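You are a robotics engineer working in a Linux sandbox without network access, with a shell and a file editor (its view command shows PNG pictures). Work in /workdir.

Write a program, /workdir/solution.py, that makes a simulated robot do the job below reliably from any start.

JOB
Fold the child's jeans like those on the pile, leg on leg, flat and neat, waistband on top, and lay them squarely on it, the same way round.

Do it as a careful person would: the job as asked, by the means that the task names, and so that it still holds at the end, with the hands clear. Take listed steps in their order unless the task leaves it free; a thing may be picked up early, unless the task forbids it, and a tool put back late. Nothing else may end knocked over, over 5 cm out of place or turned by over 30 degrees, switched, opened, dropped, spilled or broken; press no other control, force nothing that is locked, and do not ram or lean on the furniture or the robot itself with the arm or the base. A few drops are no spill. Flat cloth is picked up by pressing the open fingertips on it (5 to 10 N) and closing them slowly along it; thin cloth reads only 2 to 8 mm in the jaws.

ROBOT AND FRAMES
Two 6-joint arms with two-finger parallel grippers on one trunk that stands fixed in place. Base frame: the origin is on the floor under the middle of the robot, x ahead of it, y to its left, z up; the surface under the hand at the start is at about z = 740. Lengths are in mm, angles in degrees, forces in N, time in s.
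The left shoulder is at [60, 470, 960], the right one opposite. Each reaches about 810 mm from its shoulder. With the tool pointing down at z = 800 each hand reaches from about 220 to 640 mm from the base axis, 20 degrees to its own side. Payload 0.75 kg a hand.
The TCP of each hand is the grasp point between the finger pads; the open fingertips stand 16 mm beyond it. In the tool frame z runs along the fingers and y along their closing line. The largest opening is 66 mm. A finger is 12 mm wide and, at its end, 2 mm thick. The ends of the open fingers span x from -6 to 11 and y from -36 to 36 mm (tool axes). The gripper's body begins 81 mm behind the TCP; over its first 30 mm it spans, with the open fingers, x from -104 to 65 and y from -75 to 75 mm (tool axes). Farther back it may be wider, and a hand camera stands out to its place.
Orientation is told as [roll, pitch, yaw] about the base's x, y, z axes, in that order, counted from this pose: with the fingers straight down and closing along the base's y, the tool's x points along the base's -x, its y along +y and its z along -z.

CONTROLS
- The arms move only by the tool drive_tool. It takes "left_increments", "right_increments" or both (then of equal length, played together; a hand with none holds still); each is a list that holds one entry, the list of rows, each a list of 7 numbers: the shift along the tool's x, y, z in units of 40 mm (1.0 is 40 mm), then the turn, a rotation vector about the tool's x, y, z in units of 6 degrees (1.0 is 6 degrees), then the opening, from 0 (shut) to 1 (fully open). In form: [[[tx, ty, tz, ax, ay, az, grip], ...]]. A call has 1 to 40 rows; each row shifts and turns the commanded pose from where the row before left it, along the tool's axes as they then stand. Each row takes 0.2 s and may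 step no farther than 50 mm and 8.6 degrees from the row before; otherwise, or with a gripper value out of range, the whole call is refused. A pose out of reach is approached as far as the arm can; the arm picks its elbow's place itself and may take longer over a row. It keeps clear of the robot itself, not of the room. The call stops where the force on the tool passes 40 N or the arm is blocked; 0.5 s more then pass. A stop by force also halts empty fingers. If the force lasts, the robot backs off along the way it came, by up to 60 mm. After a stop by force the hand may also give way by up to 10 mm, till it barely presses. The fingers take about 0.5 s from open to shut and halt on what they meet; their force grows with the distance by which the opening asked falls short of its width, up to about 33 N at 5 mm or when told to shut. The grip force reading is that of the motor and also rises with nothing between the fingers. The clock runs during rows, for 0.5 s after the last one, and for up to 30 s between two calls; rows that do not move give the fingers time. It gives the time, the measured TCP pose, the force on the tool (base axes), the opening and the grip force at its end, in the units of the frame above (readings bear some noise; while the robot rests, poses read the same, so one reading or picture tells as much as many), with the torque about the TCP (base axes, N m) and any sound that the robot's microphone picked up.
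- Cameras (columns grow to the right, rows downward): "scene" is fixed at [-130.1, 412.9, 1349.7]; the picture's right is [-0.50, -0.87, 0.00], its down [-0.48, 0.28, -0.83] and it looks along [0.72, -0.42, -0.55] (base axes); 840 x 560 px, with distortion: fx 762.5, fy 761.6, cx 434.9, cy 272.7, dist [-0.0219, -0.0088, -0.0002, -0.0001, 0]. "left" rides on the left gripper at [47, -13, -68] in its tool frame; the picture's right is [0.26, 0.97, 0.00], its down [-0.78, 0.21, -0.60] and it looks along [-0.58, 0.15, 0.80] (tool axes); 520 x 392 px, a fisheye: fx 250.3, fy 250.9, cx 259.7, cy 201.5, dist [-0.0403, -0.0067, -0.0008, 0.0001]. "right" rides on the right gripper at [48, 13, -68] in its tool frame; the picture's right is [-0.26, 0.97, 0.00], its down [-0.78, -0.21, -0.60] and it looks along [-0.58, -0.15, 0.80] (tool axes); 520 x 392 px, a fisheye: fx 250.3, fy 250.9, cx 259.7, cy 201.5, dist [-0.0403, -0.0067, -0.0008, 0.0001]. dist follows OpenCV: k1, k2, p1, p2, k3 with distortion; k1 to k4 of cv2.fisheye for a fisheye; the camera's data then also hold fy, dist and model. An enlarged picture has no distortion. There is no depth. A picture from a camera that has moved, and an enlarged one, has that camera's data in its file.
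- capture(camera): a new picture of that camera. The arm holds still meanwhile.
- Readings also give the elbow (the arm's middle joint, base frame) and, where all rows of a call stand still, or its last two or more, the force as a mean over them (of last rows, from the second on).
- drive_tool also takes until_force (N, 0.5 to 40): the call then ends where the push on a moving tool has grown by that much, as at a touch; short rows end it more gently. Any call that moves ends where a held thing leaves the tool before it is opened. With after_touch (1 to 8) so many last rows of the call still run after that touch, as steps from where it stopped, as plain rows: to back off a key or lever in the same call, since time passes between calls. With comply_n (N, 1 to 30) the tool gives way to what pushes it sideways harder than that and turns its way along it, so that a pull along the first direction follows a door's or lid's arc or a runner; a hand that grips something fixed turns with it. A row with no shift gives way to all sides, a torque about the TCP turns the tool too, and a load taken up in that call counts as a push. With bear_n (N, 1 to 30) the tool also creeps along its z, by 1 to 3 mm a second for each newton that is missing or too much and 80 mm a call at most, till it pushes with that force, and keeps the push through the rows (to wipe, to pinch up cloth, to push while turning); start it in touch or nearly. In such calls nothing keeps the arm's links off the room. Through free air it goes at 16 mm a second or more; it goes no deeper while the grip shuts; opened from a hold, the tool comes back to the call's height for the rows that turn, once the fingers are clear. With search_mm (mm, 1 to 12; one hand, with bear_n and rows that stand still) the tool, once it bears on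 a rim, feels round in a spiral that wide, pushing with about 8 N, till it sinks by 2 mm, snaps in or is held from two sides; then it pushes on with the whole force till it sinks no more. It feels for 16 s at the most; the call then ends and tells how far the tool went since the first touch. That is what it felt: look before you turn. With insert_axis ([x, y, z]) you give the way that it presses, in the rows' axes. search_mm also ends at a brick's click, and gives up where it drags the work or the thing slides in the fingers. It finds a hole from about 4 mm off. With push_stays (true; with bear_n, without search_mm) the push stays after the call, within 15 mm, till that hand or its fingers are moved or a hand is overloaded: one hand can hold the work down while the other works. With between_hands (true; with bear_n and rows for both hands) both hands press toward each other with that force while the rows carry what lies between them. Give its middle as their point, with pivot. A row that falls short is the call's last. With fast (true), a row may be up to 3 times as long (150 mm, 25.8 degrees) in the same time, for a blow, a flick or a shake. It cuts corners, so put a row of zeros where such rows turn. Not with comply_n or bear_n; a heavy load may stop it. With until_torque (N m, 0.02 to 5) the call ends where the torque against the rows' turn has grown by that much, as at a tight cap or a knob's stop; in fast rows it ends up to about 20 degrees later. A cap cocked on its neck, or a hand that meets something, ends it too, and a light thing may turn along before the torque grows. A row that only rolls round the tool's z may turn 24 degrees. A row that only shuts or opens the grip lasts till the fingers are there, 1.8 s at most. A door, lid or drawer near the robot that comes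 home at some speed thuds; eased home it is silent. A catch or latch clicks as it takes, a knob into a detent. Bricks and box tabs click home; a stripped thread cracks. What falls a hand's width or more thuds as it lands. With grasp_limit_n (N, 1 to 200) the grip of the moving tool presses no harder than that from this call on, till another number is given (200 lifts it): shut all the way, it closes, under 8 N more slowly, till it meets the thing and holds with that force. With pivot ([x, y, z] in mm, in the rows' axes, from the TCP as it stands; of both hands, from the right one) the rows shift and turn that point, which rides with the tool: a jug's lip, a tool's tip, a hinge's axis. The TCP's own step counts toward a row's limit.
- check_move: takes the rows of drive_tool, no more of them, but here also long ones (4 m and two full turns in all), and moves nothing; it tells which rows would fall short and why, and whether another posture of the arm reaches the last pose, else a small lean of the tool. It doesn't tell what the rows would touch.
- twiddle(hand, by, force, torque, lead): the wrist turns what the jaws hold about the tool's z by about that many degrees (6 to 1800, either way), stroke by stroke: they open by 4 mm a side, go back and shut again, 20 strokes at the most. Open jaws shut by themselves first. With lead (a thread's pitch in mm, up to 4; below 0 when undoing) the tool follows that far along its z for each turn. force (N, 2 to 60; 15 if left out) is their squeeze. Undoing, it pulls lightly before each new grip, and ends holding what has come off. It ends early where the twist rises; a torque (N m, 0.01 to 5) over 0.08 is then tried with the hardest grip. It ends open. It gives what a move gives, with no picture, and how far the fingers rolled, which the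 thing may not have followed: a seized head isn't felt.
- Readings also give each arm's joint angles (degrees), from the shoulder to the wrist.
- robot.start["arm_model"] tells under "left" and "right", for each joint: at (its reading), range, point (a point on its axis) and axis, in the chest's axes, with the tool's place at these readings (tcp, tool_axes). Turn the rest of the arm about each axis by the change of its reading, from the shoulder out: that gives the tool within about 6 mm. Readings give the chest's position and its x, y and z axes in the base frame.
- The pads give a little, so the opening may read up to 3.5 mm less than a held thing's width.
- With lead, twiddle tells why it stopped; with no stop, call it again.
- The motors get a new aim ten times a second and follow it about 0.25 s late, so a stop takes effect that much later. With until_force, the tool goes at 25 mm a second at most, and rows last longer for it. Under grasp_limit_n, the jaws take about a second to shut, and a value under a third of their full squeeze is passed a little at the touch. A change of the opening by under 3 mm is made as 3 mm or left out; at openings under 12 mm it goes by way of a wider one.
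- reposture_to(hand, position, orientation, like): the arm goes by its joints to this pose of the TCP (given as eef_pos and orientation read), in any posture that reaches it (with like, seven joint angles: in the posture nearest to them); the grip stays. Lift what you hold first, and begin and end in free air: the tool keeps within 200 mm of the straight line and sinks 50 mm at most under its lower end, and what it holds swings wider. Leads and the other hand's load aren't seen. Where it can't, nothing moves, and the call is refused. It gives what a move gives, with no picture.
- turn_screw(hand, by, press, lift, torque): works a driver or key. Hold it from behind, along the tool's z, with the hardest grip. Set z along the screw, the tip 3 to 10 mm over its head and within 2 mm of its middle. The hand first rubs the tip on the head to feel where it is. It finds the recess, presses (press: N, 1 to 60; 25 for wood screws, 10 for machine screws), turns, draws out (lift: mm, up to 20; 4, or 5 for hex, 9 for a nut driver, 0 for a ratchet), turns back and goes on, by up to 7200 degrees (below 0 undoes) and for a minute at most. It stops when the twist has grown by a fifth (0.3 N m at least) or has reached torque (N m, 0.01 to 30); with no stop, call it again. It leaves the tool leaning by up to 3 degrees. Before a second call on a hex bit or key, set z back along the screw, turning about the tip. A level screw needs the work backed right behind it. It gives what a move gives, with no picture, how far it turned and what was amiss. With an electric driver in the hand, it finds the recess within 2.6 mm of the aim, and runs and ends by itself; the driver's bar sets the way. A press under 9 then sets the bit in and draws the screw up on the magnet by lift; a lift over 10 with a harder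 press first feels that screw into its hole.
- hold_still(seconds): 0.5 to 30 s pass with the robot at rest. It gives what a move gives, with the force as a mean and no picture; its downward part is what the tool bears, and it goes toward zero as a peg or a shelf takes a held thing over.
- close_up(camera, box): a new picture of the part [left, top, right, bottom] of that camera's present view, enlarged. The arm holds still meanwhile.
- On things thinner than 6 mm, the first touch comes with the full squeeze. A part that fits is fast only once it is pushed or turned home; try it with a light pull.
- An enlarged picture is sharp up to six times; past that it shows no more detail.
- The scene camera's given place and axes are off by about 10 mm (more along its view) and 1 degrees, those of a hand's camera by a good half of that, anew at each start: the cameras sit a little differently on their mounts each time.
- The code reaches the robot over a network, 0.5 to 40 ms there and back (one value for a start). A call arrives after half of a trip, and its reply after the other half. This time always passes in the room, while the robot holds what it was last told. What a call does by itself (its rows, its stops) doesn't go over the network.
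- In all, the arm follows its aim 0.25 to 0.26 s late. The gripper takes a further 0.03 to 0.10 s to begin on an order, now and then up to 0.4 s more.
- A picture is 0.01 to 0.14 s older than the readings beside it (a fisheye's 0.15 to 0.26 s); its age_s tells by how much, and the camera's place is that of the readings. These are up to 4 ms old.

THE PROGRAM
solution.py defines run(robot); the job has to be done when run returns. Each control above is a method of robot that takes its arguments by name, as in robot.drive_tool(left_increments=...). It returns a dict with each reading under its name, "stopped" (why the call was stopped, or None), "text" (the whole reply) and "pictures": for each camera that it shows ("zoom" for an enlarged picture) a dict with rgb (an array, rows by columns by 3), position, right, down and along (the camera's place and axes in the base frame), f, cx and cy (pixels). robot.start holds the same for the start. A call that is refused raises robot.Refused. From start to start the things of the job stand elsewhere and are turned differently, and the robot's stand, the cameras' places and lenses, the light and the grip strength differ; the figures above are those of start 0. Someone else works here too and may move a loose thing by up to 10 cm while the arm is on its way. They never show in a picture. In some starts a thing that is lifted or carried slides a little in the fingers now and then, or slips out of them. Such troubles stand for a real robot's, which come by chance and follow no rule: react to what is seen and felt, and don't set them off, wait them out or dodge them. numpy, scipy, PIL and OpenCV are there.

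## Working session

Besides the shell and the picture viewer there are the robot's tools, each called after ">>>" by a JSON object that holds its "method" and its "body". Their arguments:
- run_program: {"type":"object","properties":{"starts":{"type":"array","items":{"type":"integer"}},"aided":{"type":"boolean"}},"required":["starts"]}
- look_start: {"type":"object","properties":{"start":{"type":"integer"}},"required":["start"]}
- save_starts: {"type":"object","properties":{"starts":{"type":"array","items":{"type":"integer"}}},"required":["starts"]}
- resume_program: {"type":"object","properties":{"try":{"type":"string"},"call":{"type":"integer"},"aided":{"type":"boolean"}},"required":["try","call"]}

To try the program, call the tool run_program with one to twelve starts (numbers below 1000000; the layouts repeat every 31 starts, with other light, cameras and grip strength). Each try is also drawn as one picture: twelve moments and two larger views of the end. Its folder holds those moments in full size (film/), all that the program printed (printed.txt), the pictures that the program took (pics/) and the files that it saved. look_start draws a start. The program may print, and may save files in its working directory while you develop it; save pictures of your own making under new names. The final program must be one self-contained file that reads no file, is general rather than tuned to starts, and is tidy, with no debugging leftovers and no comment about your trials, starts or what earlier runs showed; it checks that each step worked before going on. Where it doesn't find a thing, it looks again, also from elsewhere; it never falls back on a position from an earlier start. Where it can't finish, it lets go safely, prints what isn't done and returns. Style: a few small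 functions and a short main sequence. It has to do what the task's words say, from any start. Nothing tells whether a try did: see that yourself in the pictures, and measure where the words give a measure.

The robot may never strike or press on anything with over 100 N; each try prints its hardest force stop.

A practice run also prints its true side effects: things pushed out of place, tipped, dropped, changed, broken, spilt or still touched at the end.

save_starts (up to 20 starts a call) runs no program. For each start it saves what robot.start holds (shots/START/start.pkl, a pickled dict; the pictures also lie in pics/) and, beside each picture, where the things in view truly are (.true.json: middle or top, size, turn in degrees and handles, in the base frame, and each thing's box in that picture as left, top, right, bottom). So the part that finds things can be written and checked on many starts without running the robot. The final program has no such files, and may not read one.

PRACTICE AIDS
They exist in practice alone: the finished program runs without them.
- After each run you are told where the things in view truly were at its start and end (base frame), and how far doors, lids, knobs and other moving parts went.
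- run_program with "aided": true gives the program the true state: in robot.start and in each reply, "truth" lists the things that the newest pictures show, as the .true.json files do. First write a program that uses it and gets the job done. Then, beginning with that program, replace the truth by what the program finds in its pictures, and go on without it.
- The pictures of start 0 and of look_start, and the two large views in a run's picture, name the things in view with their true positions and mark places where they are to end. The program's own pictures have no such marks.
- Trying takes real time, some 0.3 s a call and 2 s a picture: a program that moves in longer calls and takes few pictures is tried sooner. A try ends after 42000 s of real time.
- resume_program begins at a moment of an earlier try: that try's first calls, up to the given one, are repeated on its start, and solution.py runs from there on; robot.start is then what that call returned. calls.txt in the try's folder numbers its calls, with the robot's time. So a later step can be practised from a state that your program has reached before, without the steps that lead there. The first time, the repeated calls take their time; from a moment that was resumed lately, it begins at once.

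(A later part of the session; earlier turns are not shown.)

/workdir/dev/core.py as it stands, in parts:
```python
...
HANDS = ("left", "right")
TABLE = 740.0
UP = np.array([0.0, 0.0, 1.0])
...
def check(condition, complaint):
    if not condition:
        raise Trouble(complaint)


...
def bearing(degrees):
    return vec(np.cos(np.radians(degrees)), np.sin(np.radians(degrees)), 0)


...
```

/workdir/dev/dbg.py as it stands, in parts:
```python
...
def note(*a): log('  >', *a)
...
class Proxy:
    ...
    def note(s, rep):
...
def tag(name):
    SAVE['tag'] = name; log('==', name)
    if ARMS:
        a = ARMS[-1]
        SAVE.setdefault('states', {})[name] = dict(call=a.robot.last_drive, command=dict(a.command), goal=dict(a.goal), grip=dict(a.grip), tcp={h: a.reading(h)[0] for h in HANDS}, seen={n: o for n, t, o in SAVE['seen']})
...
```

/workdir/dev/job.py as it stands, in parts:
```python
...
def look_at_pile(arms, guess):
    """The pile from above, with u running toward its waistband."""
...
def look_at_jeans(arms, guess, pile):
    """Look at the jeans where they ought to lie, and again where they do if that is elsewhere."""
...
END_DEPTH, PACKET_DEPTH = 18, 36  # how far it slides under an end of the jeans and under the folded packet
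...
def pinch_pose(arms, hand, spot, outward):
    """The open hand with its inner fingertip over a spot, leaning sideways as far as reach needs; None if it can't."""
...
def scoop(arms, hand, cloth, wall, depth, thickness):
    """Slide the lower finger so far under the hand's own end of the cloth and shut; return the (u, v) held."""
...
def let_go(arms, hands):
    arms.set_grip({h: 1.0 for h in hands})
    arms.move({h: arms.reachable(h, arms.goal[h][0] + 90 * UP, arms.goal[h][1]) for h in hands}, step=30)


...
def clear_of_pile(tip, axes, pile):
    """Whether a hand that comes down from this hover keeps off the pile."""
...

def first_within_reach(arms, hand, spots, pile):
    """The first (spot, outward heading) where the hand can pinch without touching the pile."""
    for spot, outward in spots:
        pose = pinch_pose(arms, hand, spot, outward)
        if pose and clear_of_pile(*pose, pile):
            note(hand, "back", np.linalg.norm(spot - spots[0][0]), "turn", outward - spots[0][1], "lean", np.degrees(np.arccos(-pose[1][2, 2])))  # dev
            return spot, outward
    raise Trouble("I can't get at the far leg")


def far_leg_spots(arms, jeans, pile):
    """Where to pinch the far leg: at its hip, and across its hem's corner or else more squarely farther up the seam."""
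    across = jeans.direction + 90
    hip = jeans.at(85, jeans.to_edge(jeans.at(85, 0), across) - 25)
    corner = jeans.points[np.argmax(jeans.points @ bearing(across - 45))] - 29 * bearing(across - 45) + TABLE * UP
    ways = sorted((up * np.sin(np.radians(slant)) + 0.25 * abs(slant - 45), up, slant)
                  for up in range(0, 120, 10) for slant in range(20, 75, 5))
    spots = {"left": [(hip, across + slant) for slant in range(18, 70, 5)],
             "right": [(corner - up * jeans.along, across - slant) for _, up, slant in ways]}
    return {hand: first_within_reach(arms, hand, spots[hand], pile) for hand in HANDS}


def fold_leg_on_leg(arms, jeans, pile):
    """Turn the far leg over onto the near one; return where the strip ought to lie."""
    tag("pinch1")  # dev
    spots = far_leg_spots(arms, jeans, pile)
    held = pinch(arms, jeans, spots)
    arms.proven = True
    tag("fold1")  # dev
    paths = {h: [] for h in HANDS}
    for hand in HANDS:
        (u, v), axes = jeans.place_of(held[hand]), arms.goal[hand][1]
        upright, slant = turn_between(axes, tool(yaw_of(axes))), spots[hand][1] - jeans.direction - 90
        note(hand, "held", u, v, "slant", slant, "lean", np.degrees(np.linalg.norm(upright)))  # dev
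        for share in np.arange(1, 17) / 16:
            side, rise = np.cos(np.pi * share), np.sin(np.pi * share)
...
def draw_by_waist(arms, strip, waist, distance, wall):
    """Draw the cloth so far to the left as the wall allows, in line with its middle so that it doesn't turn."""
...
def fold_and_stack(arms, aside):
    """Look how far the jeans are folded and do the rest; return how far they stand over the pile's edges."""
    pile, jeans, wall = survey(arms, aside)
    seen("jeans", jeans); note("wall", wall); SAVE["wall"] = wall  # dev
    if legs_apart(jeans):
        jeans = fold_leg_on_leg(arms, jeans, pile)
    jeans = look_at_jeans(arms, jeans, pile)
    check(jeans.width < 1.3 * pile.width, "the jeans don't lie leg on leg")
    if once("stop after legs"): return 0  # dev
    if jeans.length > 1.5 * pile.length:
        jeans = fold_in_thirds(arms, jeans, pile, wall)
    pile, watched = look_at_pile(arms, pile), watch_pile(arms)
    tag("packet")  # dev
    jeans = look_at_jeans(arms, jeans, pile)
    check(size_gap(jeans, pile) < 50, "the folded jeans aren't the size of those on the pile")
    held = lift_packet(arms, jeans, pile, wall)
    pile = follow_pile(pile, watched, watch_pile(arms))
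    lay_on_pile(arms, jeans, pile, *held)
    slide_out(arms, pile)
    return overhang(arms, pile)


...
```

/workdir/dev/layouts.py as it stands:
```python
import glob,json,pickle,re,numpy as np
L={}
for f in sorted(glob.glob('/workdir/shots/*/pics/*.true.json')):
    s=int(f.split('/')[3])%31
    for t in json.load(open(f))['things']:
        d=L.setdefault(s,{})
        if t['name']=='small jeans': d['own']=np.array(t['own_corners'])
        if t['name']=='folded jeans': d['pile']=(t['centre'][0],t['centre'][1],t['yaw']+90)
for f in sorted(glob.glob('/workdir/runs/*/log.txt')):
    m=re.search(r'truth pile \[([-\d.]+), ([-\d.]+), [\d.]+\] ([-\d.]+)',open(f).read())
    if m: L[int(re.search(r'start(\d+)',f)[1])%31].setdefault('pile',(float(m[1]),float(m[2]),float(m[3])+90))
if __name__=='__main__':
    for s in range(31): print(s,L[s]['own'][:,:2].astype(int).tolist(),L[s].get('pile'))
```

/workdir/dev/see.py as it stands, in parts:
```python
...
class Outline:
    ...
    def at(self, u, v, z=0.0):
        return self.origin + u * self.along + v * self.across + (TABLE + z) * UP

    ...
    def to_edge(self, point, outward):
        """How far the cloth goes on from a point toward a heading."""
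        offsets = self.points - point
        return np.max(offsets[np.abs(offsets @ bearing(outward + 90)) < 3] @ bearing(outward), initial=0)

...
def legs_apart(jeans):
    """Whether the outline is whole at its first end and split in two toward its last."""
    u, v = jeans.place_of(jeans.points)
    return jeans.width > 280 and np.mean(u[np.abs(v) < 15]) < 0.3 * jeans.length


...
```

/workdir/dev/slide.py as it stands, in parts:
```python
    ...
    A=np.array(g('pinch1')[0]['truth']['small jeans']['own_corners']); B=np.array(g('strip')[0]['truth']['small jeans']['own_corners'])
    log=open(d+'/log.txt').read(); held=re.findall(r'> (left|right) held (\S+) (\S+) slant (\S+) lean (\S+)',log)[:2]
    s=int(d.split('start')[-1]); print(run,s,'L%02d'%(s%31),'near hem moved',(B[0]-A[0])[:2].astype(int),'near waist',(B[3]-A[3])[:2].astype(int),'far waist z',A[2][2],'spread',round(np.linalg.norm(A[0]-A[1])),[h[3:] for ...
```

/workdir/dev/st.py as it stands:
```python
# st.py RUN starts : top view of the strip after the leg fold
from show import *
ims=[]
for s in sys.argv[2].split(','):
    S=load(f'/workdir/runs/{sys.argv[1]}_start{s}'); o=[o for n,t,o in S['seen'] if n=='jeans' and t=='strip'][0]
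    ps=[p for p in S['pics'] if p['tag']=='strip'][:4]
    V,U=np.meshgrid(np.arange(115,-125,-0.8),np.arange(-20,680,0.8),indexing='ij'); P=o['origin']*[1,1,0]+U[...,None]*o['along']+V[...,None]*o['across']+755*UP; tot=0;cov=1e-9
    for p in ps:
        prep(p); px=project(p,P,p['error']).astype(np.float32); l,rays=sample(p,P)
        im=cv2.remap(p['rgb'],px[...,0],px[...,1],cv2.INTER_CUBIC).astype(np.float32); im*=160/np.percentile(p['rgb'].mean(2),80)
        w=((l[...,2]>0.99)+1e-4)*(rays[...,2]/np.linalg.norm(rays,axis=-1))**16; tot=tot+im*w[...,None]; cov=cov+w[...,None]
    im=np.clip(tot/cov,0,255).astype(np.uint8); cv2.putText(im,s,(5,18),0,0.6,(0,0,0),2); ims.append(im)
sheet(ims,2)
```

```bash
cd /workdir/dev; grep -H "right back" ../runs/03[23]_start*/log.txt | sed 's#../runs/##; s#/log.txt##'; cat mock.py; cat e0.py e5.py build.sh final.sh head.py dbg.py
```

```text
032_start108:  > right back 20.0
032_start12:  > right back 0.0
032_start15:  > right back 20.0
032_start18:  > right back 0.0
032_start2:  > right back 50.0
032_start20:  > right back 0.0
032_start24:  > right back 40.0
032_start33:  > right back 50.0
032_start46:  > right back 20.0
032_start51:  > right back 0.0
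032_start55:  > right back 40.0
032_start77:  > right back 20.0
033_start10:  > right back 0.0 turn -5.0 lean 29.0
033_start12:  > right back 0.0 turn 0.0 lean 0.0
033_start15:  > right back 10.0 turn -5.0 lean 35.0
033_start18:  > right back 0.0 turn 5.0 lean 0.0
033_start2:  > right back 40.0 turn -5.0 lean 20.0
033_start20:  > right back 0.0 turn -10.0 lean 42.0
033_start24:  > right back 0.0 turn 20.0 lean 8.0
033_start33:  > right back 40.0 turn -5.0 lean 20.0
033_start46:  > right back 10.0 turn -5.0 lean 35.0
033_start55:  > right back 0.0 turn 20.0 lean 6.0
033_start64:  > right back 90.0 turn 25.0 lean 39.0
033_start86:  > right back 0.0 turn 20.0 lean 7.0
# kinematic dry run of solution.py: vision stubbed from truth; checks code paths and joint ranges.  mock.py START px py dir
import sys,os; sys.path.insert(0,'/workdir'); os.makedirs('/tmp/mock',exist_ok=True); os.chdir('/tmp/mock')
import numpy as np, pickle, json, glob, cv2, solution as S
from scipy.spatial.transform import Rotation
from solution import *
def one(s,pl):
    if os.path.exists('log.txt'): os.remove('log.txt')
    start=pickle.load(open(f'/workdir/shots/{s}/start.pkl','rb'))
    K=[t for f in glob.glob(f'/workdir/shots/{s}/pics/*.true.json') for t in json.load(open(f))['things'] if t['name']=='small jeans'][0]
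    K=np.array(K['own_corners'])*[1,1,0]; O=(K[2]+K[3])/2; az=heading((K[0]+K[1])/2-O); bad=[]
    def poly(P,O,az):
        g=grid(np.arange(-10,660,2.5),np.arange(-200,200,2.5),0).reshape(-1,3); g=g[[cv2.pointPolygonTest(np.float32(P),tuple(q[:2]),False)>=0 for q in g]]
        return O+g[:,:2]@[bearing(az),bearing(az+90)]
    half=[(0,0),(0,125),(190,180),(644,187),(644,82),(175,0)]
    class R:
        Refused=KeyboardInterrupt
        def __init__(r):
            r.start=start; r.rep=dict(start); r.M={h:dict(start['arm_model'][h],chest=vec(*start['chest position'])) for h in HANDS}
            r.a={h:vec(*start[h+'_joint angles']) for h in HANDS}; r.p={h:joint_motions(r.M[h],r.a[h],np.zeros(3))[1] for h in HANDS}
        def drive_tool(r,**kw):
            for h in HANDS:
                for row in kw.get(h+'_increments',[[]])[0]:
                    p,A=r.p[h]; row=np.array(row); p=p+A@row[:3]*40; A=turn(A@np.radians(row[3:6]*6))@A; r.p[h]=p,A; a=r.a[h]; m=r.M[h]; mv=[any(x) for x in m['axis']]; w=vec(200,200,200,1,1,1)
                    for _ in range(5):
                        J,(at,held)=joint_motions(m,a,p); miss=np.r_[turn_between(held,A),p-at]*w; Q=J*w[:,None]; a[mv]+=np.degrees(np.linalg.solve(Q.T@Q+20*np.eye(6),Q.T@miss))
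                    b=[f'J{i+1}={a[i]:.0f}' for i,(lo,hi) in enumerate(m['range']) if mv[i] and not lo+3<a[i]<hi-3]
                    if b or np.linalg.norm(miss)>3: bad.append((S.SAVE.get('tag'),h[0],b,p.round().astype(int).tolist()))
                    r.rep.update({h+'_eef_pos':p.tolist(),h+'_orientation':Rotation.from_matrix(A@FINGERS_DOWN).as_euler('xyz',degrees=True).tolist(),h+'_joint angles':a.tolist(),h+'_width':max(13,66*row[6]),h+'_wrist_force':[0,0,14]})
            r.rep.update(stopped=None,text='',t=r.rep['t']+0.5+0.2*len(next(v for k,v in kw.items() if 'incr' in k)[0])); return dict(r.rep)
    Arms.picture=lambda self,h:dict(hand=h,position=np.zeros(3))
    S.calibrate=lambda p:({h:np.zeros(12) for h in HANDS},np.zeros(3)); S.edge_miss=S.edge_beyond=lambda *a:0; S.scene=lambda *a:0
    pile=Outline(poly([(0,-85),(0,85),(226,85),(226,-85)],vec(*pl[:2],0)-113*bearing(pl[2]),pl[2]),pl[2]); S.find_pile=lambda *a:pile
    S.waistband_mark=lambda *a:5; S.look_at_free_end=lambda a,st,p:(S.look_at(a,{'right':st.at(st.length-95,0)}),st)[1]
    S.find_wall=lambda p:688 if s in(8,21) else 648
    def cloth(*a):
        t=S.SAVE['tag']
        if t in('end',): return pile.points
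        if t in('survey','pile'): return poly(half[1:]+[(u,-v) for u,v in half[-2:0:-1]],O,az)
        if t=='strip': return poly([(u,-max(v,14)) for u,v in half],O,az)
        if t=='doubled': return poly([(0,-14),(0,-125),(190,-180),(475,-184),(475,-58),(175,-14)],vec(485,468,0),-90)
        return poly([(243,-14),(243,-181),(475,-184),(475,-14)],vec(485,468,0),-90)
    S.denim_patches=lambda *a,**k:[cloth()]
    import io,contextlib
    with contextlib.redirect_stdout(io.StringIO()): S.run(R())
    pass; L=open('log.txt').read()
    print([l.strip() for l in L.split('\n') if 'TROUBLE' in l or ' back ' in l])
    if 'Traceback' in L: print(L[L.index('Traceback'):][-200:])
    seen=set(); print(s,pl,'t',[l for l in L.split('\n') if ' t=' in l][-1].split()[1],[b for b in bad if not((b[0],b[1]) in seen or seen.add((b[0],b[1])))])
sys.path.insert(0,'/workdir/dev')
from layouts import L as LAY
for s in map(int,sys.argv[1].split(',')) if len(sys.argv)>1 else range(31): one(s,tuple(round(x) for x in LAY[s%31]['pile']))
INJECT = None
VAR = {}
def once(name):
    global INJECT
    if INJECT == name:
        INJECT = None; log('INJECTED', name); return True
INJECT = "stop after legs"
VAR = {}
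def once(name):
    return INJECT == name
#!/bin/bash
# build.sh eN [state] -> solution.py
cd /workdir; python3 - > dev/keys.py <<'P'
import glob,pickle
K={}
for f in glob.glob('shots/*/start.pkl'):
    s=pickle.load(open(f,'rb')); K[(s['left_eef_pos'][0],s['right_eef_pos'][0])]=int(f.split('/')[1])
print('\nKEYS =',K)
P
cat dev/core.py dev/see.py dev/job.py dev/dbg.py dev/keys.py ${2:+dev/state.py} dev/$1.py > solution.py; python3 -c "import solution" && echo built; date
#!/bin/bash
cd /workdir; cat dev/head.py dev/core.py dev/see.py dev/job.py | grep -v '# dev$' > solution.py; python3 -c "import solution" && echo built; wc -l solution.py; awk 'length>120{print FILENAME": "FNR": "length}' solution.py; date
"""Fold a pair of child's jeans leg on leg and in thirds, and lay them squarely on the pile.

The hands' cameras first look over the table, which also shows how far the arms are off their readings.
The far leg is turned onto the near one, the hems are folded over the knees and the waist over both.
The packet is then lifted by its waistband end and laid down along the pile.
Lengths are in mm, angles in degrees, forces in N.
"""


# ================================================================ dev harness
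import pickle, traceback, time
np.set_printoptions(suppress=True, linewidth=250, precision=1)
SAVE = {"pics": [], "marks": {}, "seen": []}
def log(*a):
    with open('log.txt', 'a') as f: print(*[round(float(x), 1) if isinstance(x, (float, np.floating)) else x for x in a], file=f)
def note(*a): log('  >', *a)
def seen(name, o):
    SAVE['seen'].append((name, SAVE.get('tag'), dict(o.__dict__)))
    log('  > SEEN', name, 'origin', o.origin[:2], 'dir', o.direction, 'L', o.length, 'W', o.width)
class Proxy:
    def __init__(s, robot):
        s.r = robot; s.start = robot.start; s.Refused = robot.Refused; s.things = {}; s.n = 0; s.last_drive = 0; s.note(robot.start)
    def note(s, rep):
        tr = rep.get('truth')
        if tr:
            for t in (tr['things'] if isinstance(tr, dict) else tr):
                if t['name'] == 'folded jeans' and t['centre'][2] < 770: continue
                old = s.things.get(t['name']); s.things[t['name']] = t
                if t['name'] == 'folded jeans' and (old is None or np.abs(np.array(old['centre']) - t['centre']).max() > 1.5): log('      truth pile', t['centre'], t['yaw'])
                if t['name'] == 'small jeans' and (old is None or np.abs(np.array(old['own_corners']) - t['own_corners']).max() > 1.5):
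                    log('      truth own', np.array(t['own_corners']).astype(int).tolist(), 'box', np.array(t['corners']).astype(int)[:, :2].tolist(), 'top', t['top_z'], 'neck', t.get('neck'))
    def __getattr__(s, name):
        def call(**kw):
            rep = getattr(s.r, name)(**kw); s.n += 1; s.note(rep); s.last_drive = s.n if name == 'drive_tool' else s.last_drive; return rep
        return call
_follow, _picture = Arms.follow, Arms.picture
def follow(self, paths, grips=None, **options):
    want = {h: p[-1] for h, p in paths.items()}
    try: _follow(self, paths, grips, **options)
    finally: report(self, want)
def report(self, want):
    r = self.reply
    for h, (tip, axes) in want.items():
        at, held = self.pose(h)
        log(f"#{self.robot.n} t={r['t']:.1f} {h[0]} goal={tip.round().astype(int).tolist()} off={(at-tip).round().astype(int).tolist()} ang={np.degrees(np.linalg.norm(turn_between(axes,held))):.0f} F={np.round(r[h+'_wrist_force']).astype(int).tolist()} w={r[h+'_width']}")
    for l in r['text'].split('\n'):
        if l and not l.startswith(('left_', 'right_', 'chest', 't:', 'left joints', 'right joints', 'stops so far', 'hardest press')): log('   !!', l[:260])
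def picture(self, hand):
    p = _picture(self, hand); p['tag'] = SAVE.get('tag', ''); p['t'] = self.reply['t']; p['truth'] = dict(self.robot.things); p['tip'] = self.pose(hand); SAVE['pics'].append(p); SAVE['errors'] = self.errors; return p
Arms.follow, Arms.picture = follow, picture
_init = Arms.__init__
def init(self, robot):
    _init(self, robot); ARMS.append(self); SAVE['arm_model'] = robot.start['arm_model']
Arms.__init__, ARMS = init, []
def tag(name):
    SAVE['tag'] = name; log('==', name)
    if ARMS:
        a = ARMS[-1]
        SAVE.setdefault('states', {})[name] = dict(call=a.robot.last_drive, command=dict(a.command), goal=dict(a.goal), grip=dict(a.grip), tcp={h: a.reading(h)[0] for h in HANDS}, seen={n: o for n, t, o in SAVE['seen']})
def scene(arms, box=None):
    rep = arms.robot.close_up(camera='scene', box=box) if box else arms.robot.capture(camera='scene')
    SAVE.setdefault('scenes', []).append((SAVE.get('tag'), cv2.imencode('.jpg', next(iter(rep['pictures'].values()))['rgb'])[1]))
main = run
def run(robot):
    key = robot.start['left_eef_pos'][0], robot.start['right_eef_pos'][0]
    start = KEYS.get(key); globals().update(VAR.get(start, {})); log('start', start, VAR.get(start))
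    try:
        main(Proxy(robot))
    except Exception:
        log(traceback.format_exc())
    for p in SAVE['pics']: p.pop('layers', None); p['jpg'] = cv2.imencode('.jpg', p.pop('rgb'), [1, 96])[1]
    pickle.dump(SAVE, open('log.pkl', 'wb'))
```

```bash
cd /workdir/dev; cp job.py job_033.py; python3 - <<'P'
s=open('job.py').read()
old=s[s.index('def first_within_reach'):s.index('def fold_leg_on_leg')]
new='''def first_within_reach(arms, hand, spots, pile):
    """The first (spot, outward heading) where the hand can pinch without touching the pile; None if there is none."""
    for spot, outward in spots:
        pose = pinch_pose(arms, hand, spot, outward)
        if pose and clear_of_pile(*pose, pile):
            note(hand, "back", np.linalg.norm(spot - spots[0][0]), "turn", outward - spots[0][1], "lean", np.degrees(np.arccos(-pose[1][2, 2])))  # dev
            return spot, outward
    return None


def far_leg_spots(arms, jeans, pile):
    """Where to pinch the far leg: at its hip, and across its hem's corner or else a little way up the seam."""
    across = jeans.direction + 90
    hip = jeans.at(85, jeans.to_edge(jeans.at(85, 0), across) - 25)
    corner = jeans.points[np.argmax(jeans.points @ bearing(across - 45))] - 29 * bearing(across - 45) + TABLE * UP
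    ways = sorted((up * np.sin(np.radians(slant)) + 0.25 * abs(slant - 45), up, slant)
                  for up in (0, 10, 20, 30) for slant in range(20, 75, 5))
    spots = {"left": [(hip, across + slant) for slant in range(18, 70, 5)],
             "right": [(corner - up * jeans.along, across - slant) for _, up, slant in ways]}
    return {hand: first_within_reach(arms, hand, spots[hand], pile) for hand in HANDS}


def make_room(arms, jeans, pile, wall):
    """Draw the open jeans a little away from the pile; return both as they lie then."""
    tag("room")  # dev
    waist = scoop(arms, "left", jeans, wall, END_DEPTH, 0.5)
    jeans = draw_by_waist(arms, jeans, waist, 62, wall - 115)  # the hand has to fit behind the waist again
    let_go(arms, ["left"])
    pile = look_at_pile(arms, pile)
    return look_at_jeans(arms, jeans, pile), pile


'''
s=s.replace(old,new)
s=s.replace('''    spots = far_leg_spots(arms, jeans, pile)
    held = pinch''','''    spots = far_leg_spots(arms, jeans, pile)
    check(all(spots.values()), "I can't get at the far leg")
    held = pinch''')
s=s.replace('''    if legs_apart(jeans):
        jeans = fold_leg_on_leg''','''    if legs_apart(jeans):
        if not far_leg_spots(arms, jeans, pile)["right"]:
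            jeans, pile = make_room(arms, jeans, pile, wall)
        jeans = fold_leg_on_leg''')
open('job.py','w').write(s)
P
diff job_033.py job.py; ./build.sh e0; python3 mock.py 2>&1 | cut -c1-260; cat legs.py
```

```text
267c267
<     """The first (spot, outward heading) where the hand can pinch without touching the pile."""
---
>     """The first (spot, outward heading) where the hand can pinch without touching the pile; None if there is none."""
273c273
<     raise Trouble("I can't get at the far leg")
---
>     return None
277c277
<     """Where to pinch the far leg: at its hip, and across its hem's corner or else more squarely farther up the seam."""
---
>     """Where to pinch the far leg: at its hip, and across its hem's corner or else a little way up the seam."""
282c282
<                   for up in range(0, 120, 10) for slant in range(20, 75, 5))
---
>                   for up in (0, 10, 20, 30) for slant in range(20, 75, 5))
287a288,297
> def make_room(arms, jeans, pile, wall):
>     """Draw the open jeans a little away from the pile; return both as they lie then."""
>     tag("room")  # dev
>     waist = scoop(arms, "left", jeans, wall, END_DEPTH, 0.5)
>     jeans = draw_by_waist(arms, jeans, waist, 62, wall - 115)  # the hand has to fit behind the waist again
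>     let_go(arms, ["left"])
>     pile = look_at_pile(arms, pile)
>     return look_at_jeans(arms, jeans, pile), pile
> 
> 
291a302
>     check(all(spots.values()), "I can't get at the far leg")
470a482,483
>         if not far_leg_spots(arms, jeans, pile)["right"]:
>             jeans, pile = make_room(arms, jeans, pile, wall)
built
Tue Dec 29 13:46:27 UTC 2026
['> left back 0.0 turn 0.0 lean 0.0', '> right back 0.0 turn 0.0 lean 18.0', '> left back 0.0 turn 0.0 lean 0.0', '> right back 0.0 turn 0.0 lean 18.0']
0 (421, -388, -3) t t=128.9 []
['> left back 0.0 turn 0.0 lean 9.0', '> right back 0.0 turn 0.0 lean 18.0', '> left back 0.0 turn 0.0 lean 9.0', '> right back 0.0 turn 0.0 lean 18.0']
1 (611, -384, -25) t t=128.5 []
['> left back 0.0 turn 0.0 lean 0.0', '> right back 30.0 turn 20.0 lean 18.0', '> left back 0.0 turn 0.0 lean 0.0', '> right back 30.0 turn 20.0 lean 18.0']
2 (506, -293, -2) t t=128.3 []
['> left back 0.0 turn 0.0 lean 0.0', '> right back 0.0 turn 0.0 lean 40.0', '> left back 0.0 turn 0.0 lean 0.0', '> right back 0.0 turn 0.0 lean 40.0']
3 (389, -330, 1) t t=129.7 [('pinch1', 'r', ['J2=68'], [673, -145, 759])]
['> left back 0.0 turn 0.0 lean 0.0', '> right back 0.0 turn 0.0 lean 12.0', '> left back 0.0 turn 0.0 lean 0.0', '> right back 0.0 turn 0.0 lean 12.0']
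4 (427, -321, 24) t t=130.9 []
['> left back 0.0 turn 0.0 lean 0.0', '> right back 0.0 turn 0.0 lean 4.0', '> left back 0.0 turn 0.0 lean 0.0', '> right back 0.0 turn 0.0 lean 4.0']
5 (458, -388, -26) t t=128.9 []
['> left back 0.0 turn 0.0 lean 0.0', '> right back 0.0 turn 0.0 lean 2.0', '> left back 0.0 turn 0.0 lean 0.0', '> right back 0.0 turn 0.0 lean 2.0']
6 (412, -351, 11) t t=129.9 []
['> left back 0.0 turn 0.0 lean 0.0', '> right back 0.0 turn 0.0 lean 25.0', '> left back 0.0 turn 0.0 lean 0.0', '> right back 0.0 turn 0.0 lean 25.0']
7 (403, -388, 27) t t=131.1 []
['> left back 0.0 turn 0.0 lean 0.0', '> right back 0.0 turn 0.0 lean 26.0', '> left back 0.0 turn 0.0 lean 0.0', '> right back 0.0 turn 0.0 lean 26.0']
8 (343, -316, 9) t t=129.5 []
['> left back 0.0 turn 0.0 lean 0.0', '> right back 0.0 turn 0.0 lean 8.0', '> left back 0.0 turn 0.0 lean 0.0', '> right back 0.0 turn 0.0 lean 8.0']
9 (394, -365, -22) t t=129.7 []
['> left back 0.0 turn 0.0 lean 0.0', '> right back 0.0 turn -5.0 lean 31.0', '> left back 0.0 turn 0.0 lean 0.0', '> right back 0.0 turn -5.0 lean 31.0']
10 (502, -327, -6) t t=130.1 []
['> left back 0.0 turn 10.0 lean 35.0', '> right back 0.0 turn 0.0 lean 23.0', '> left back 0.0 turn 10.0 lean 35.0', '> right back 0.0 turn 0.0 lean 23.0']
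11 (465, -392, -2) t t=129.1 []
['> left back 0.0 turn 0.0 lean 0.0', '> right back 0.0 turn 0.0 lean 0.0', '> left back 0.0 turn 0.0 lean 0.0', '> right back 0.0 turn 0.0 lean 0.0']
12 (473, -412, 19) t t=131.5 []
['> left back 0.0 turn 0.0 lean 11.0', '> right back 0.0 turn 0.0 lean 36.0', '> left back 0.0 turn 0.0 lean 11.0', '> right back 0.0 turn 0.0 lean 36.0']
13 (577, -377, 6) t t=130.5 []
['> left back 0.0 turn 0.0 lean 7.0', '> right back 0.0 turn -10.0 lean 40.0', '> left back 0.0 turn 0.0 lean 7.0', '> right back 0.0 turn -10.0 lean 40.0']
14 (496, -405, -28) t t=129.9 [('pinch1', 'r', ['J2=68'], [705, -187, 759])]
['> left back 0.0 turn 30.0 lean 41.0', '> right back 20.0 turn -5.0 lean 32.0', '> left back 0.0 turn 30.0 lean 41.0', '> right back 20.0 turn -5.0 lean 32.0']
15 (557, -367, -10) t t=129.7 [('pinch1', 'l', ['J2=68'], [727, 345, 759])]
['> left back 0.0 turn 0.0 lean 0.0', '> right back 0.0 turn -5.0 lean 23.0', '> left back 0.0 turn 0.0 lean 0.0', '> right back 0.0 turn -5.0 lean 23.0']
16 (476, -341, -4) t t=130.1 []
['> left back 0.0 turn 0.0 lean 0.0', '> right back 0.0 turn 0.0 lean 16.0', '> left back 0.0 turn 0.0 lean 0.0', '> right back 0.0 turn 0.0 lean 16.0']
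17 (538, -404, -15) t t=129.3 []
['> left back 0.0 turn 0.0 lean 0.0', '> right back 0.0 turn 10.0 lean 0.0', '> left back 0.0 turn 0.0 lean 0.0', '> right back 0.0 turn 10.0 lean 0.0']
18 (500, -401, 28) t t=129.1 []
['> left back 0.0 turn 0.0 lean 0.0', '> right back 0.0 turn 0.0 lean 8.0', '> left back 0.0 turn 0.0 lean 0.0', '> right back 0.0 turn 0.0 lean 8.0']
19 (444, -378, 8) t t=129.9 []
['> left back 0.0 turn 0.0 lean 0.0', '> right back 0.0 turn -10.0 lean 41.0', '> left back 0.0 turn 0.0 lean 0.0', '> right back 0.0 turn -10.0 lean 41.0']
20 (458, -351, 12) t t=130.9 [('pinch1', 'r', ['J2=68'], [696, -164, 759])]
['> left back 0.0 turn 0.0 lean 0.0', '> right back 0.0 turn 0.0 lean 16.0', '> left back 0.0 turn 0.0 lean 0.0', '> right back 0.0 turn 0.0 lean 16.0']
21 (356, -360, 4) t t=129.5 []
['> left back 0.0 turn 0.0 lean 0.0', '> right back 0.0 turn 0.0 lean 15.0', '> left back 0.0 turn 0.0 lean 0.0', '> right back 0.0 turn 0.0 lean 15.0']
22 (500, -391, -19) t t=129.7 []
['> left back 0.0 turn 0.0 lean 0.0', '> right back 0.0 turn 0.0 lean 2.0', '> left back 0.0 turn 0.0 lean 0.0', '> right back 0.0 turn 0.0 lean 2.0']
23 (347, -407, 11) t t=130.3 []
['> left back 0.0 turn 0.0 lean 9.0', '> right back 0.0 turn 20.0 lean 7.0', '> left back 0.0 turn 0.0 lean 9.0', '> right back 0.0 turn 20.0 lean 7.0']
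24 (507, -348, -1) t t=127.1 []
['> left back 0.0 turn 0.0 lean 0.0', '> right back 0.0 turn 0.0 lean 0.0', '> left back 0.0 turn 0.0 lean 0.0', '> right back 0.0 turn 0.0 lean 0.0']
25 (477, -385, -5) t t=130.7 []
['> left back 0.0 turn 0.0 lean 0.0', '> right back 0.0 turn 0.0 lean 0.0', '> left back 0.0 turn 0.0 lean 0.0', '> right back 0.0 turn 0.0 lean 0.0']
26 (371, -357, 13) t t=130.7 []
['> left back 0.0 turn 0.0 lean 0.0', '> right back 0.0 turn 0.0 lean 0.0', '> left back 0.0 turn 0.0 lean 0.0', '> right back 0.0 turn 0.0 lean 0.0']
27 (372, -398, 10) t t=131.5 []
['> left back 0.0 turn 0.0 lean 0.0', '> right back 0.0 turn 0.0 lean 0.0', '> left back 0.0 turn 0.0 lean 0.0', '> right back 0.0 turn 0.0 lean 0.0']
28 (432, -355, 5) t t=129.9 []
['> left back 0.0 turn 0.0 lean 0.0', '> right back 0.0 turn 0.0 lean 27.0', '> left back 0.0 turn 0.0 lean 0.0', '> right back 0.0 turn 0.0 lean 27.0']
29 (374, -416, -4) t t=129.1 []
['> left back 0.0 turn 0.0 lean 0.0', '> right back 0.0 turn 0.0 lean 0.0', '> left back 0.0 turn 0.0 lean 0.0', '> right back 0.0 turn 0.0 lean 0.0']
30 (455, -378, 28) t t=130.3 []
# legs.py RUNS : after the leg fold, the top hem corner and waist corner relative to the lower ones (du along, dv across; + = short)
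from show import *
import re
for run in sys.argv[1].split(','):
  for d in sorted(glob.glob(f'/workdir/runs/{run}_*'),key=lambda d:int(d.split('start')[-1])):
    try: S=pickle.load(open(d+'/log.pkl','rb'))
    except Exception: continue
    ps=[p for p in S['pics'] if p['tag']=='strip' and 'small jeans' in p.get('truth',{})]
    if not ps: continue
    J=ps[0]['truth']['small jeans']; O=np.array(J['own_corners']); a=heading(O[0]-O[3])+5.5
    log=open(d+'/log.txt').read(); held=re.findall(r'> (left|right) held (\S+) (\S+) slant (\S+) lean (\S+)',log)[:2]
    f=lambda q:np.round([q@bearing(a),q@bearing(a+90)]).astype(int)
    s=int(d.split('start')[-1]); print(run,s,'L%2d'%(s%31),'hem',f(O[1]-O[0]),'waist',f(O[2]-O[3]),[h[1:] for h in held],'room' if 'room' in {p['tag'] for p in S['pics']} else '')
```

```bash
cd /workdir/dev; ./build.sh e5
```

```text
built
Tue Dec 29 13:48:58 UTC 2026
```

>>> {"method": "run_program", "body": {"starts": [64,95,126,157,1,3,11,13,14,7,25,30], "aided": true}}

```text
start 64: the program ran to its end; ended at 50 s after 48 calls; force stops 0; side effects: none; picture: runs/034_start64/film.png
truly, at the start (base frame, mm): small jeans middle [417.0, 137.0, 744.0], its own corners (two of the hem, then the upper outer ends) [[223.0, -179.0, 749.0], [598.0, -186.0, 749.0], [551.0, 459.0, 748.0], [299.0, 463.0, 751.0]], the middle of its top edge [423.0, 462.0, 742.0], 100% lying open; folded jeans middle [510.0, -291.0, 779.0], turned -89.0 degrees; folded jeans middle [506.0, -293.0, 753.0], turned -92.0 degrees
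truly, at the end (base frame, mm): small jeans middle [312.0, 140.0, 747.0], its own corners (two of the hem, then the upper outer ends) [[222.0, -177.0, 749.0], [235.0, -160.0, 784.0], [308.0, 458.0, 768.0], [303.0, 464.0, 749.0]], the middle of its top edge [424.0, 460.0, 753.0], 51% lying open; folded jeans middle [510.0, -291.0, 779.0], turned -89.0 degrees; folded jeans middle [506.0, -293.0, 753.0], turned -92.0 degrees
Done

start 95: the program ran to its end; ended at 72 s after 69 calls; force stops 0; side effects: none; picture: runs/034_start95/film.png
truly, at the start (base frame, mm): small jeans middle [417.0, 137.0, 744.0], its own corners (two of the hem, then the upper outer ends) [[223.0, -179.0, 749.0], [598.0, -186.0, 749.0], [550.0, 459.0, 748.0], [299.0, 463.0, 751.0]], the middle of its top edge [423.0, 462.0, 742.0], 100% lying open; folded jeans middle [510.0, -291.0, 779.0], turned -89.0 degrees
truly, at the end (base frame, mm): small jeans middle [323.0, 184.0, 747.0], its own corners (two of the hem, then the upper outer ends) [[243.0, -138.0, 748.0], [256.0, -123.0, 762.0], [312.0, 502.0, 770.0], [297.0, 507.0, 749.0]], the middle of its top edge [417.0, 504.0, 745.0], 53% lying open; folded jeans middle [510.0, -291.0, 779.0], turned -89.0 degrees; folded jeans middle [506.0, -293.0, 753.0], turned -92.0 degrees
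Done

start 126: the program ran to its end; ended at 72 s after 69 calls; force stops 0; side effects: none; picture: runs/034_start126/film.png
truly, at the start (base frame, mm): small jeans middle [417.0, 137.0, 744.0], its own corners (two of the hem, then the upper outer ends) [[223.0, -179.0, 749.0], [598.0, -186.0, 749.0], [551.0, 459.0, 748.0], [299.0, 463.0, 751.0]], the middle of its top edge [423.0, 462.0, 742.0], 100% lying open; folded jeans middle [510.0, -291.0, 779.0], turned -89.0 degrees; folded jeans middle [506.0, -293.0, 753.0], turned -92.0 degrees; pitcher middle [753.0, 560.0, 825.0], turned -99.0 degrees
truly, at the end (base frame, mm): small jeans middle [321.0, 183.0, 747.0], its own corners (two of the hem, then the upper outer ends) [[242.0, -140.0, 748.0], [252.0, -122.0, 762.0], [311.0, 502.0, 771.0], [296.0, 505.0, 749.0]], the middle of its top edge [416.0, 502.0, 745.0], 52% lying open; folded jeans middle [510.0, -291.0, 779.0], turned -89.0 degrees; folded jeans middle [506.0, -293.0, 753.0], turned -92.0 degrees
solution.py:761: RuntimeWarning: invalid value encountered in arccos
  note(hand, "back", np.linalg.norm(spot - spots[0][0]), "turn", outward - spots[0][1], "lean", np.degrees(np.arccos(-pose[1][2, 2])))  # dev
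Done

start 157: the program ran to its end; ended at 73 s after 70 calls; force stops 0; side effects: none; picture: runs/034_start157/film.png
truly, at the start (base frame, mm): small jeans middle [417.0, 137.0, 744.0], its own corners (two of the hem, then the upper outer ends) [[223.0, -179.0, 749.0], [598.0, -186.0, 749.0], [551.0, 459.0, 748.0], [299.0, 463.0, 751.0]], the middle of its top edge [423.0, 462.0, 742.0], 100% lying open
truly, at the end (base frame, mm): small jeans middle [320.0, 185.0, 747.0], its own corners (two of the hem, then the upper outer ends) [[243.0, -138.0, 748.0], [248.0, -117.0, 763.0], [313.0, 505.0, 770.0], [297.0, 507.0, 749.0]], the middle of its top edge [417.0, 503.0, 745.0], 52% lying open; folded jeans middle [510.0, -291.0, 779.0], turned -89.0 degrees; folded jeans middle [506.0, -293.0, 753.0], turned -92.0 degrees
Done

start 1: the program ran to its end; ended at 51 s after 46 calls; force stops 0; side effects: none; picture: runs/034_start1/film.png
truly, at the start (base frame, mm): small jeans middle [474.0, 106.0, 744.0], its own corners (two of the hem, then the upper outer ends) [[275.0, -206.0, 749.0], [650.0, -220.0, 749.0], [613.0, 426.0, 748.0], [362.0, 434.0, 751.0]], the middle of its top edge [486.0, 431.0, 742.0], 100% lying open; folded jeans middle [611.0, -384.0, 779.0], turned -115.0 degrees
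truly, at the end (base frame, mm): small jeans middle [371.0, 112.0, 747.0], its own corners (two of the hem, then the upper outer ends) [[273.0, -205.0, 748.0], [286.0, -190.0, 766.0], [371.0, 430.0, 766.0], [366.0, 436.0, 749.0]], the middle of its top edge [488.0, 431.0, 750.0], 52% lying open; folded jeans middle [611.0, -384.0, 779.0], turned -115.0 degrees
Done

start 3: the program ran to its end; ended at 54 s after 49 calls; force stops 0; side effects: none; picture: runs/034_start3/film.png
truly, at the start (base frame, mm): small jeans middle [441.0, 149.0, 744.0], its own corners (two of the hem, then the upper outer ends) [[307.0, -196.0, 749.0], [677.0, -137.0, 749.0], [516.0, 490.0, 748.0], [268.0, 449.0, 751.0]], the middle of its top edge [390.0, 470.0, 742.0], 100% lying open; folded jeans middle [396.0, -327.0, 779.0], turned -87.0 degrees; folded jeans middle [389.0, -330.0, 753.0], turned -89.0 degrees
truly, at the end (base frame, mm): small jeans middle [339.0, 135.0, 747.0], its own corners (two of the hem, then the upper outer ends) [[305.0, -195.0, 748.0], [314.0, -179.0, 761.0], [275.0, 448.0, 769.0], [270.0, 451.0, 749.0]], the middle of its top edge [391.0, 470.0, 750.0], 51% lying open; folded jeans middle [396.0, -327.0, 779.0], turned -87.0 degrees; folded jeans middle [389.0, -330.0, 753.0], turned -89.0 degrees
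Done

start 11: the program ran to its end; ended at 52 s after 47 calls; force stops 0; side effects: none; picture: runs/034_start11/film.png
truly, at the start (base frame, mm): small jeans middle [516.0, 76.0, 744.0], its own corners (two of the hem, then the upper outer ends) [[307.0, -230.0, 749.0], [681.0, -255.0, 749.0], [665.0, 391.0, 748.0], [414.0, 408.0, 751.0]], the middle of its top edge [538.0, 400.0, 742.0], 100% lying open
truly, at the end (base frame, mm): small jeans middle [415.0, 83.0, 748.0], its own corners (two of the hem, then the upper outer ends) [[304.0, -227.0, 748.0], [322.0, -211.0, 762.0], [429.0, 393.0, 776.0], [425.0, 408.0, 749.0]], the middle of its top edge [545.0, 396.0, 754.0], 52% lying open; folded jeans middle [465.0, -392.0, 779.0], turned -92.0 degrees; folded jeans middle [462.0, -397.0, 753.0], turned -94.0 degrees
Done

start 13: the program ran to its end; ended at 54 s after 49 calls; force stops 0; side effects: none; picture: runs/034_start13/film.png
truly, at the start (base frame, mm): small jeans middle [499.0, 120.0, 744.0], its own corners (two of the hem, then the upper outer ends) [[321.0, -205.0, 749.0], [697.0, -193.0, 749.0], [616.0, 448.0, 748.0], [365.0, 440.0, 751.0]], the middle of its top edge [489.0, 445.0, 742.0], 100% lying open
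truly, at the end (base frame, mm): small jeans middle [396.0, 118.0, 748.0], its own corners (two of the hem, then the upper outer ends) [[319.0, -203.0, 748.0], [334.0, -185.0, 762.0], [377.0, 432.0, 775.0], [370.0, 441.0, 749.0]], the middle of its top edge [492.0, 443.0, 751.0], 52% lying open; folded jeans middle [577.0, -377.0, 779.0], turned -84.0 degrees; folded jeans middle [569.0, -382.0, 753.0], turned -86.0 degrees
Done

start 14: the program ran to its end; ended at 54 s after 49 calls; force stops 0; side effects: none; picture: runs/034_start14/film.png
truly, at the start (base frame, mm): small jeans middle [505.0, 129.0, 744.0], its own corners (two of the hem, then the upper outer ends) [[341.0, -203.0, 749.0], [715.0, -176.0, 749.0], [609.0, 462.0, 748.0], [358.0, 443.0, 751.0]], the middle of its top edge [482.0, 453.0, 742.0], 100% lying open
truly, at the end (base frame, mm): small jeans middle [403.0, 123.0, 747.0], its own corners (two of the hem, then the upper outer ends) [[339.0, -202.0, 748.0], [344.0, -182.0, 758.0], [370.0, 439.0, 770.0], [361.0, 444.0, 749.0]], the middle of its top edge [484.0, 453.0, 749.0], 53% lying open; folded jeans middle [496.0, -405.0, 779.0], turned -118.0 degrees; folded jeans middle [489.0, -410.0, 753.0], turned -120.0 degrees
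Done

start 7: the program ran to its end; ended at 53 s after 47 calls; force stops 0; side effects: none; picture: runs/034_start7/film.png
truly, at the start (base frame, mm): small jeans middle [413.0, 95.0, 744.0], its own corners (two of the hem, then the upper outer ends) [[283.0, -252.0, 749.0], [653.0, -188.0, 749.0], [484.0, 437.0, 748.0], [236.0, 393.0, 751.0]], the middle of its top edge [358.0, 416.0, 742.0], 100% lying open; pitcher middle [753.0, 510.0, 825.0], turned -99.0 degrees; folded jeans middle [403.0, -388.0, 779.0], turned -63.0 degrees
truly, at the end (base frame, mm): small jeans middle [313.0, 79.0, 747.0], its own corners (two of the hem, then the upper outer ends) [[281.0, -251.0, 748.0], [293.0, -233.0, 761.0], [247.0, 390.0, 768.0], [240.0, 395.0, 749.0]], the middle of its top edge [360.0, 415.0, 751.0], 53% lying open; folded jeans middle [403.0, -388.0, 779.0], turned -63.0 degrees; folded jeans middle [399.0, -397.0, 753.0], turned -65.0 degrees
Done

start 25: the program ran to its end; ended at 51 s after 46 calls; force stops 0; side effects: none; picture: runs/034_start25/film.png
truly, at the start (base frame, mm): small jeans middle [374.0, 75.0, 744.0], its own corners (two of the hem, then the upper outer ends) [[212.0, -258.0, 749.0], [586.0, -229.0, 749.0], [476.0, 408.0, 748.0], [226.0, 388.0, 751.0]], the middle of its top edge [349.0, 399.0, 742.0], 100% lying open
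truly, at the end (base frame, mm): small jeans middle [271.0, 68.0, 747.0], its own corners (two of the hem, then the upper outer ends) [[211.0, -257.0, 749.0], [216.0, -237.0, 762.0], [238.0, 385.0, 768.0], [228.0, 389.0, 749.0]], the middle of its top edge [350.0, 398.0, 750.0], 53% lying open; folded jeans middle [477.0, -385.0, 779.0], turned -95.0 degrees; folded jeans middle [473.0, -391.0, 753.0], turned -98.0 degrees
Done

start 30: the program ran to its end; ended at 52 s after 47 calls; force stops 0; side effects: none; picture: runs/034_start30/film.png
truly, at the start (base frame, mm): small jeans middle [418.0, 81.0, 744.0], its own corners (two of the hem, then the upper outer ends) [[217.0, -230.0, 749.0], [592.0, -246.0, 749.0], [559.0, 400.0, 748.0], [308.0, 410.0, 751.0]], the middle of its top edge [431.0, 406.0, 742.0], 100% lying open; folded jeans middle [455.0, -378.0, 779.0], turned -62.0 degrees
truly, at the end (base frame, mm): small jeans middle [316.0, 87.0, 747.0], its own corners (two of the hem, then the upper outer ends) [[216.0, -229.0, 749.0], [229.0, -212.0, 761.0], [321.0, 405.0, 769.0], [311.0, 411.0, 749.0]], the middle of its top edge [434.0, 405.0, 749.0], 53% lying open; folded jeans middle [455.0, -378.0, 779.0], turned -62.0 degrees; folded jeans middle [451.0, -387.0, 753.0], turned -65.0 degrees
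Done
```

```bash
cd /workdir/dev; python3 legs.py 034; grep -H "right back" ../runs/034_start*/log.txt | sed 's#../runs/##; s#/log.txt##' | uniq; python3 st.py 034 64,95,126,157,1,3,11,13,14,7,25,30
```

```text
034 1 L 1 hem [-16  12] waist [6 5] [('84.7', '127.9', '18.0', '9.0'), ('621.0', '159.5', '-50.0', '18.0')] 
034 3 L 3 hem [-14  11] waist [4 4] [('84.1', '130.3', '18.0', '0.0'), ('618.3', '173.5', '-50.0', '40.0')] 
034 7 L 7 hem [-16  15] waist [6 6] [('84.1', '128.6', '18.0', '0.0'), ('619.6', '168.1', '-45.0', '25.0')] 
034 11 L11 hem [-18  16] waist [15  5] [('85.1', '133.3', '23.0', '40.0'), ('616.1', '166.5', '-45.0', '22.0')] 
034 13 L13 hem [-18  15] waist [9 7] [('85.5', '131.5', '18.0', '10.0'), ('619.5', '169.2', '-45.0', '37.0')] 
034 14 L14 hem [-20   6] waist [6 9] [('84.5', '131.7', '18.0', '4.0'), ('610.9', '173.9', '-60.0', '41.0')] 
034 25 L25 hem [-20   6] waist [ 5 10] [('85.7', '128.3', '18.0', '0.0'), ('622.8', '164.1', '-45.0', '0.0')] 
034 30 L30 hem [-18  12] waist [ 5 10] [('85.3', '128.3', '18.0', '0.0'), ('622.8', '161.5', '-45.0', '0.0')] 
034 64 L 2 hem [-17  12] waist [6 5] [('85.3', '128.5', '18.0', '0.0'), ('573.5', '163.3', '-40.0', '18.0')] 
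034 95 L 2 hem [-15  13] waist [ 5 15] [('84.4', '125.6', '18.0', '0.0'), ('619.9', '148.8', '-35.0', '15.0')] room
034 126 L 2 hem [-18  10] waist [ 3 15] [('84.3', '127.5', '18.0', '0.0'), ('620.1', '151.2', '-35.0', '16.0')] room
034 157 L 2 hem [-21   5] waist [ 2 16] [('84.2', '125.6', '18.0', '0.0'), ('621.6', '149.9', '-35.0', '14.0')] room
034_start1:  > right back 0.0 turn -5.0 lean 18.0
034_start11:  > right back 0.0 turn 0.0 lean 22.0
034_start126:  > right back 0.0 turn 10.0 lean 16.0
034_start13:  > right back 0.0 turn 0.0 lean 37.0
034_start14:  > right back 0.0 turn -15.0 lean 41.0
034_start157:  > right back 0.0 turn 10.0 lean 14.0
034_start25:  > right back 0.0 turn 0.0 lean 0.0
034_start3:  > right back 0.0 turn -5.0 lean 40.0
034_start30:  > right back 0.0 turn 0.0 lean 0.0
034_start64:  > right back 20.0 turn 5.0 lean 18.0
034_start7:  > right back 0.0 turn 0.0 lean 25.0
034_start95:  > right back 0.0 turn 10.0 lean 15.0
```

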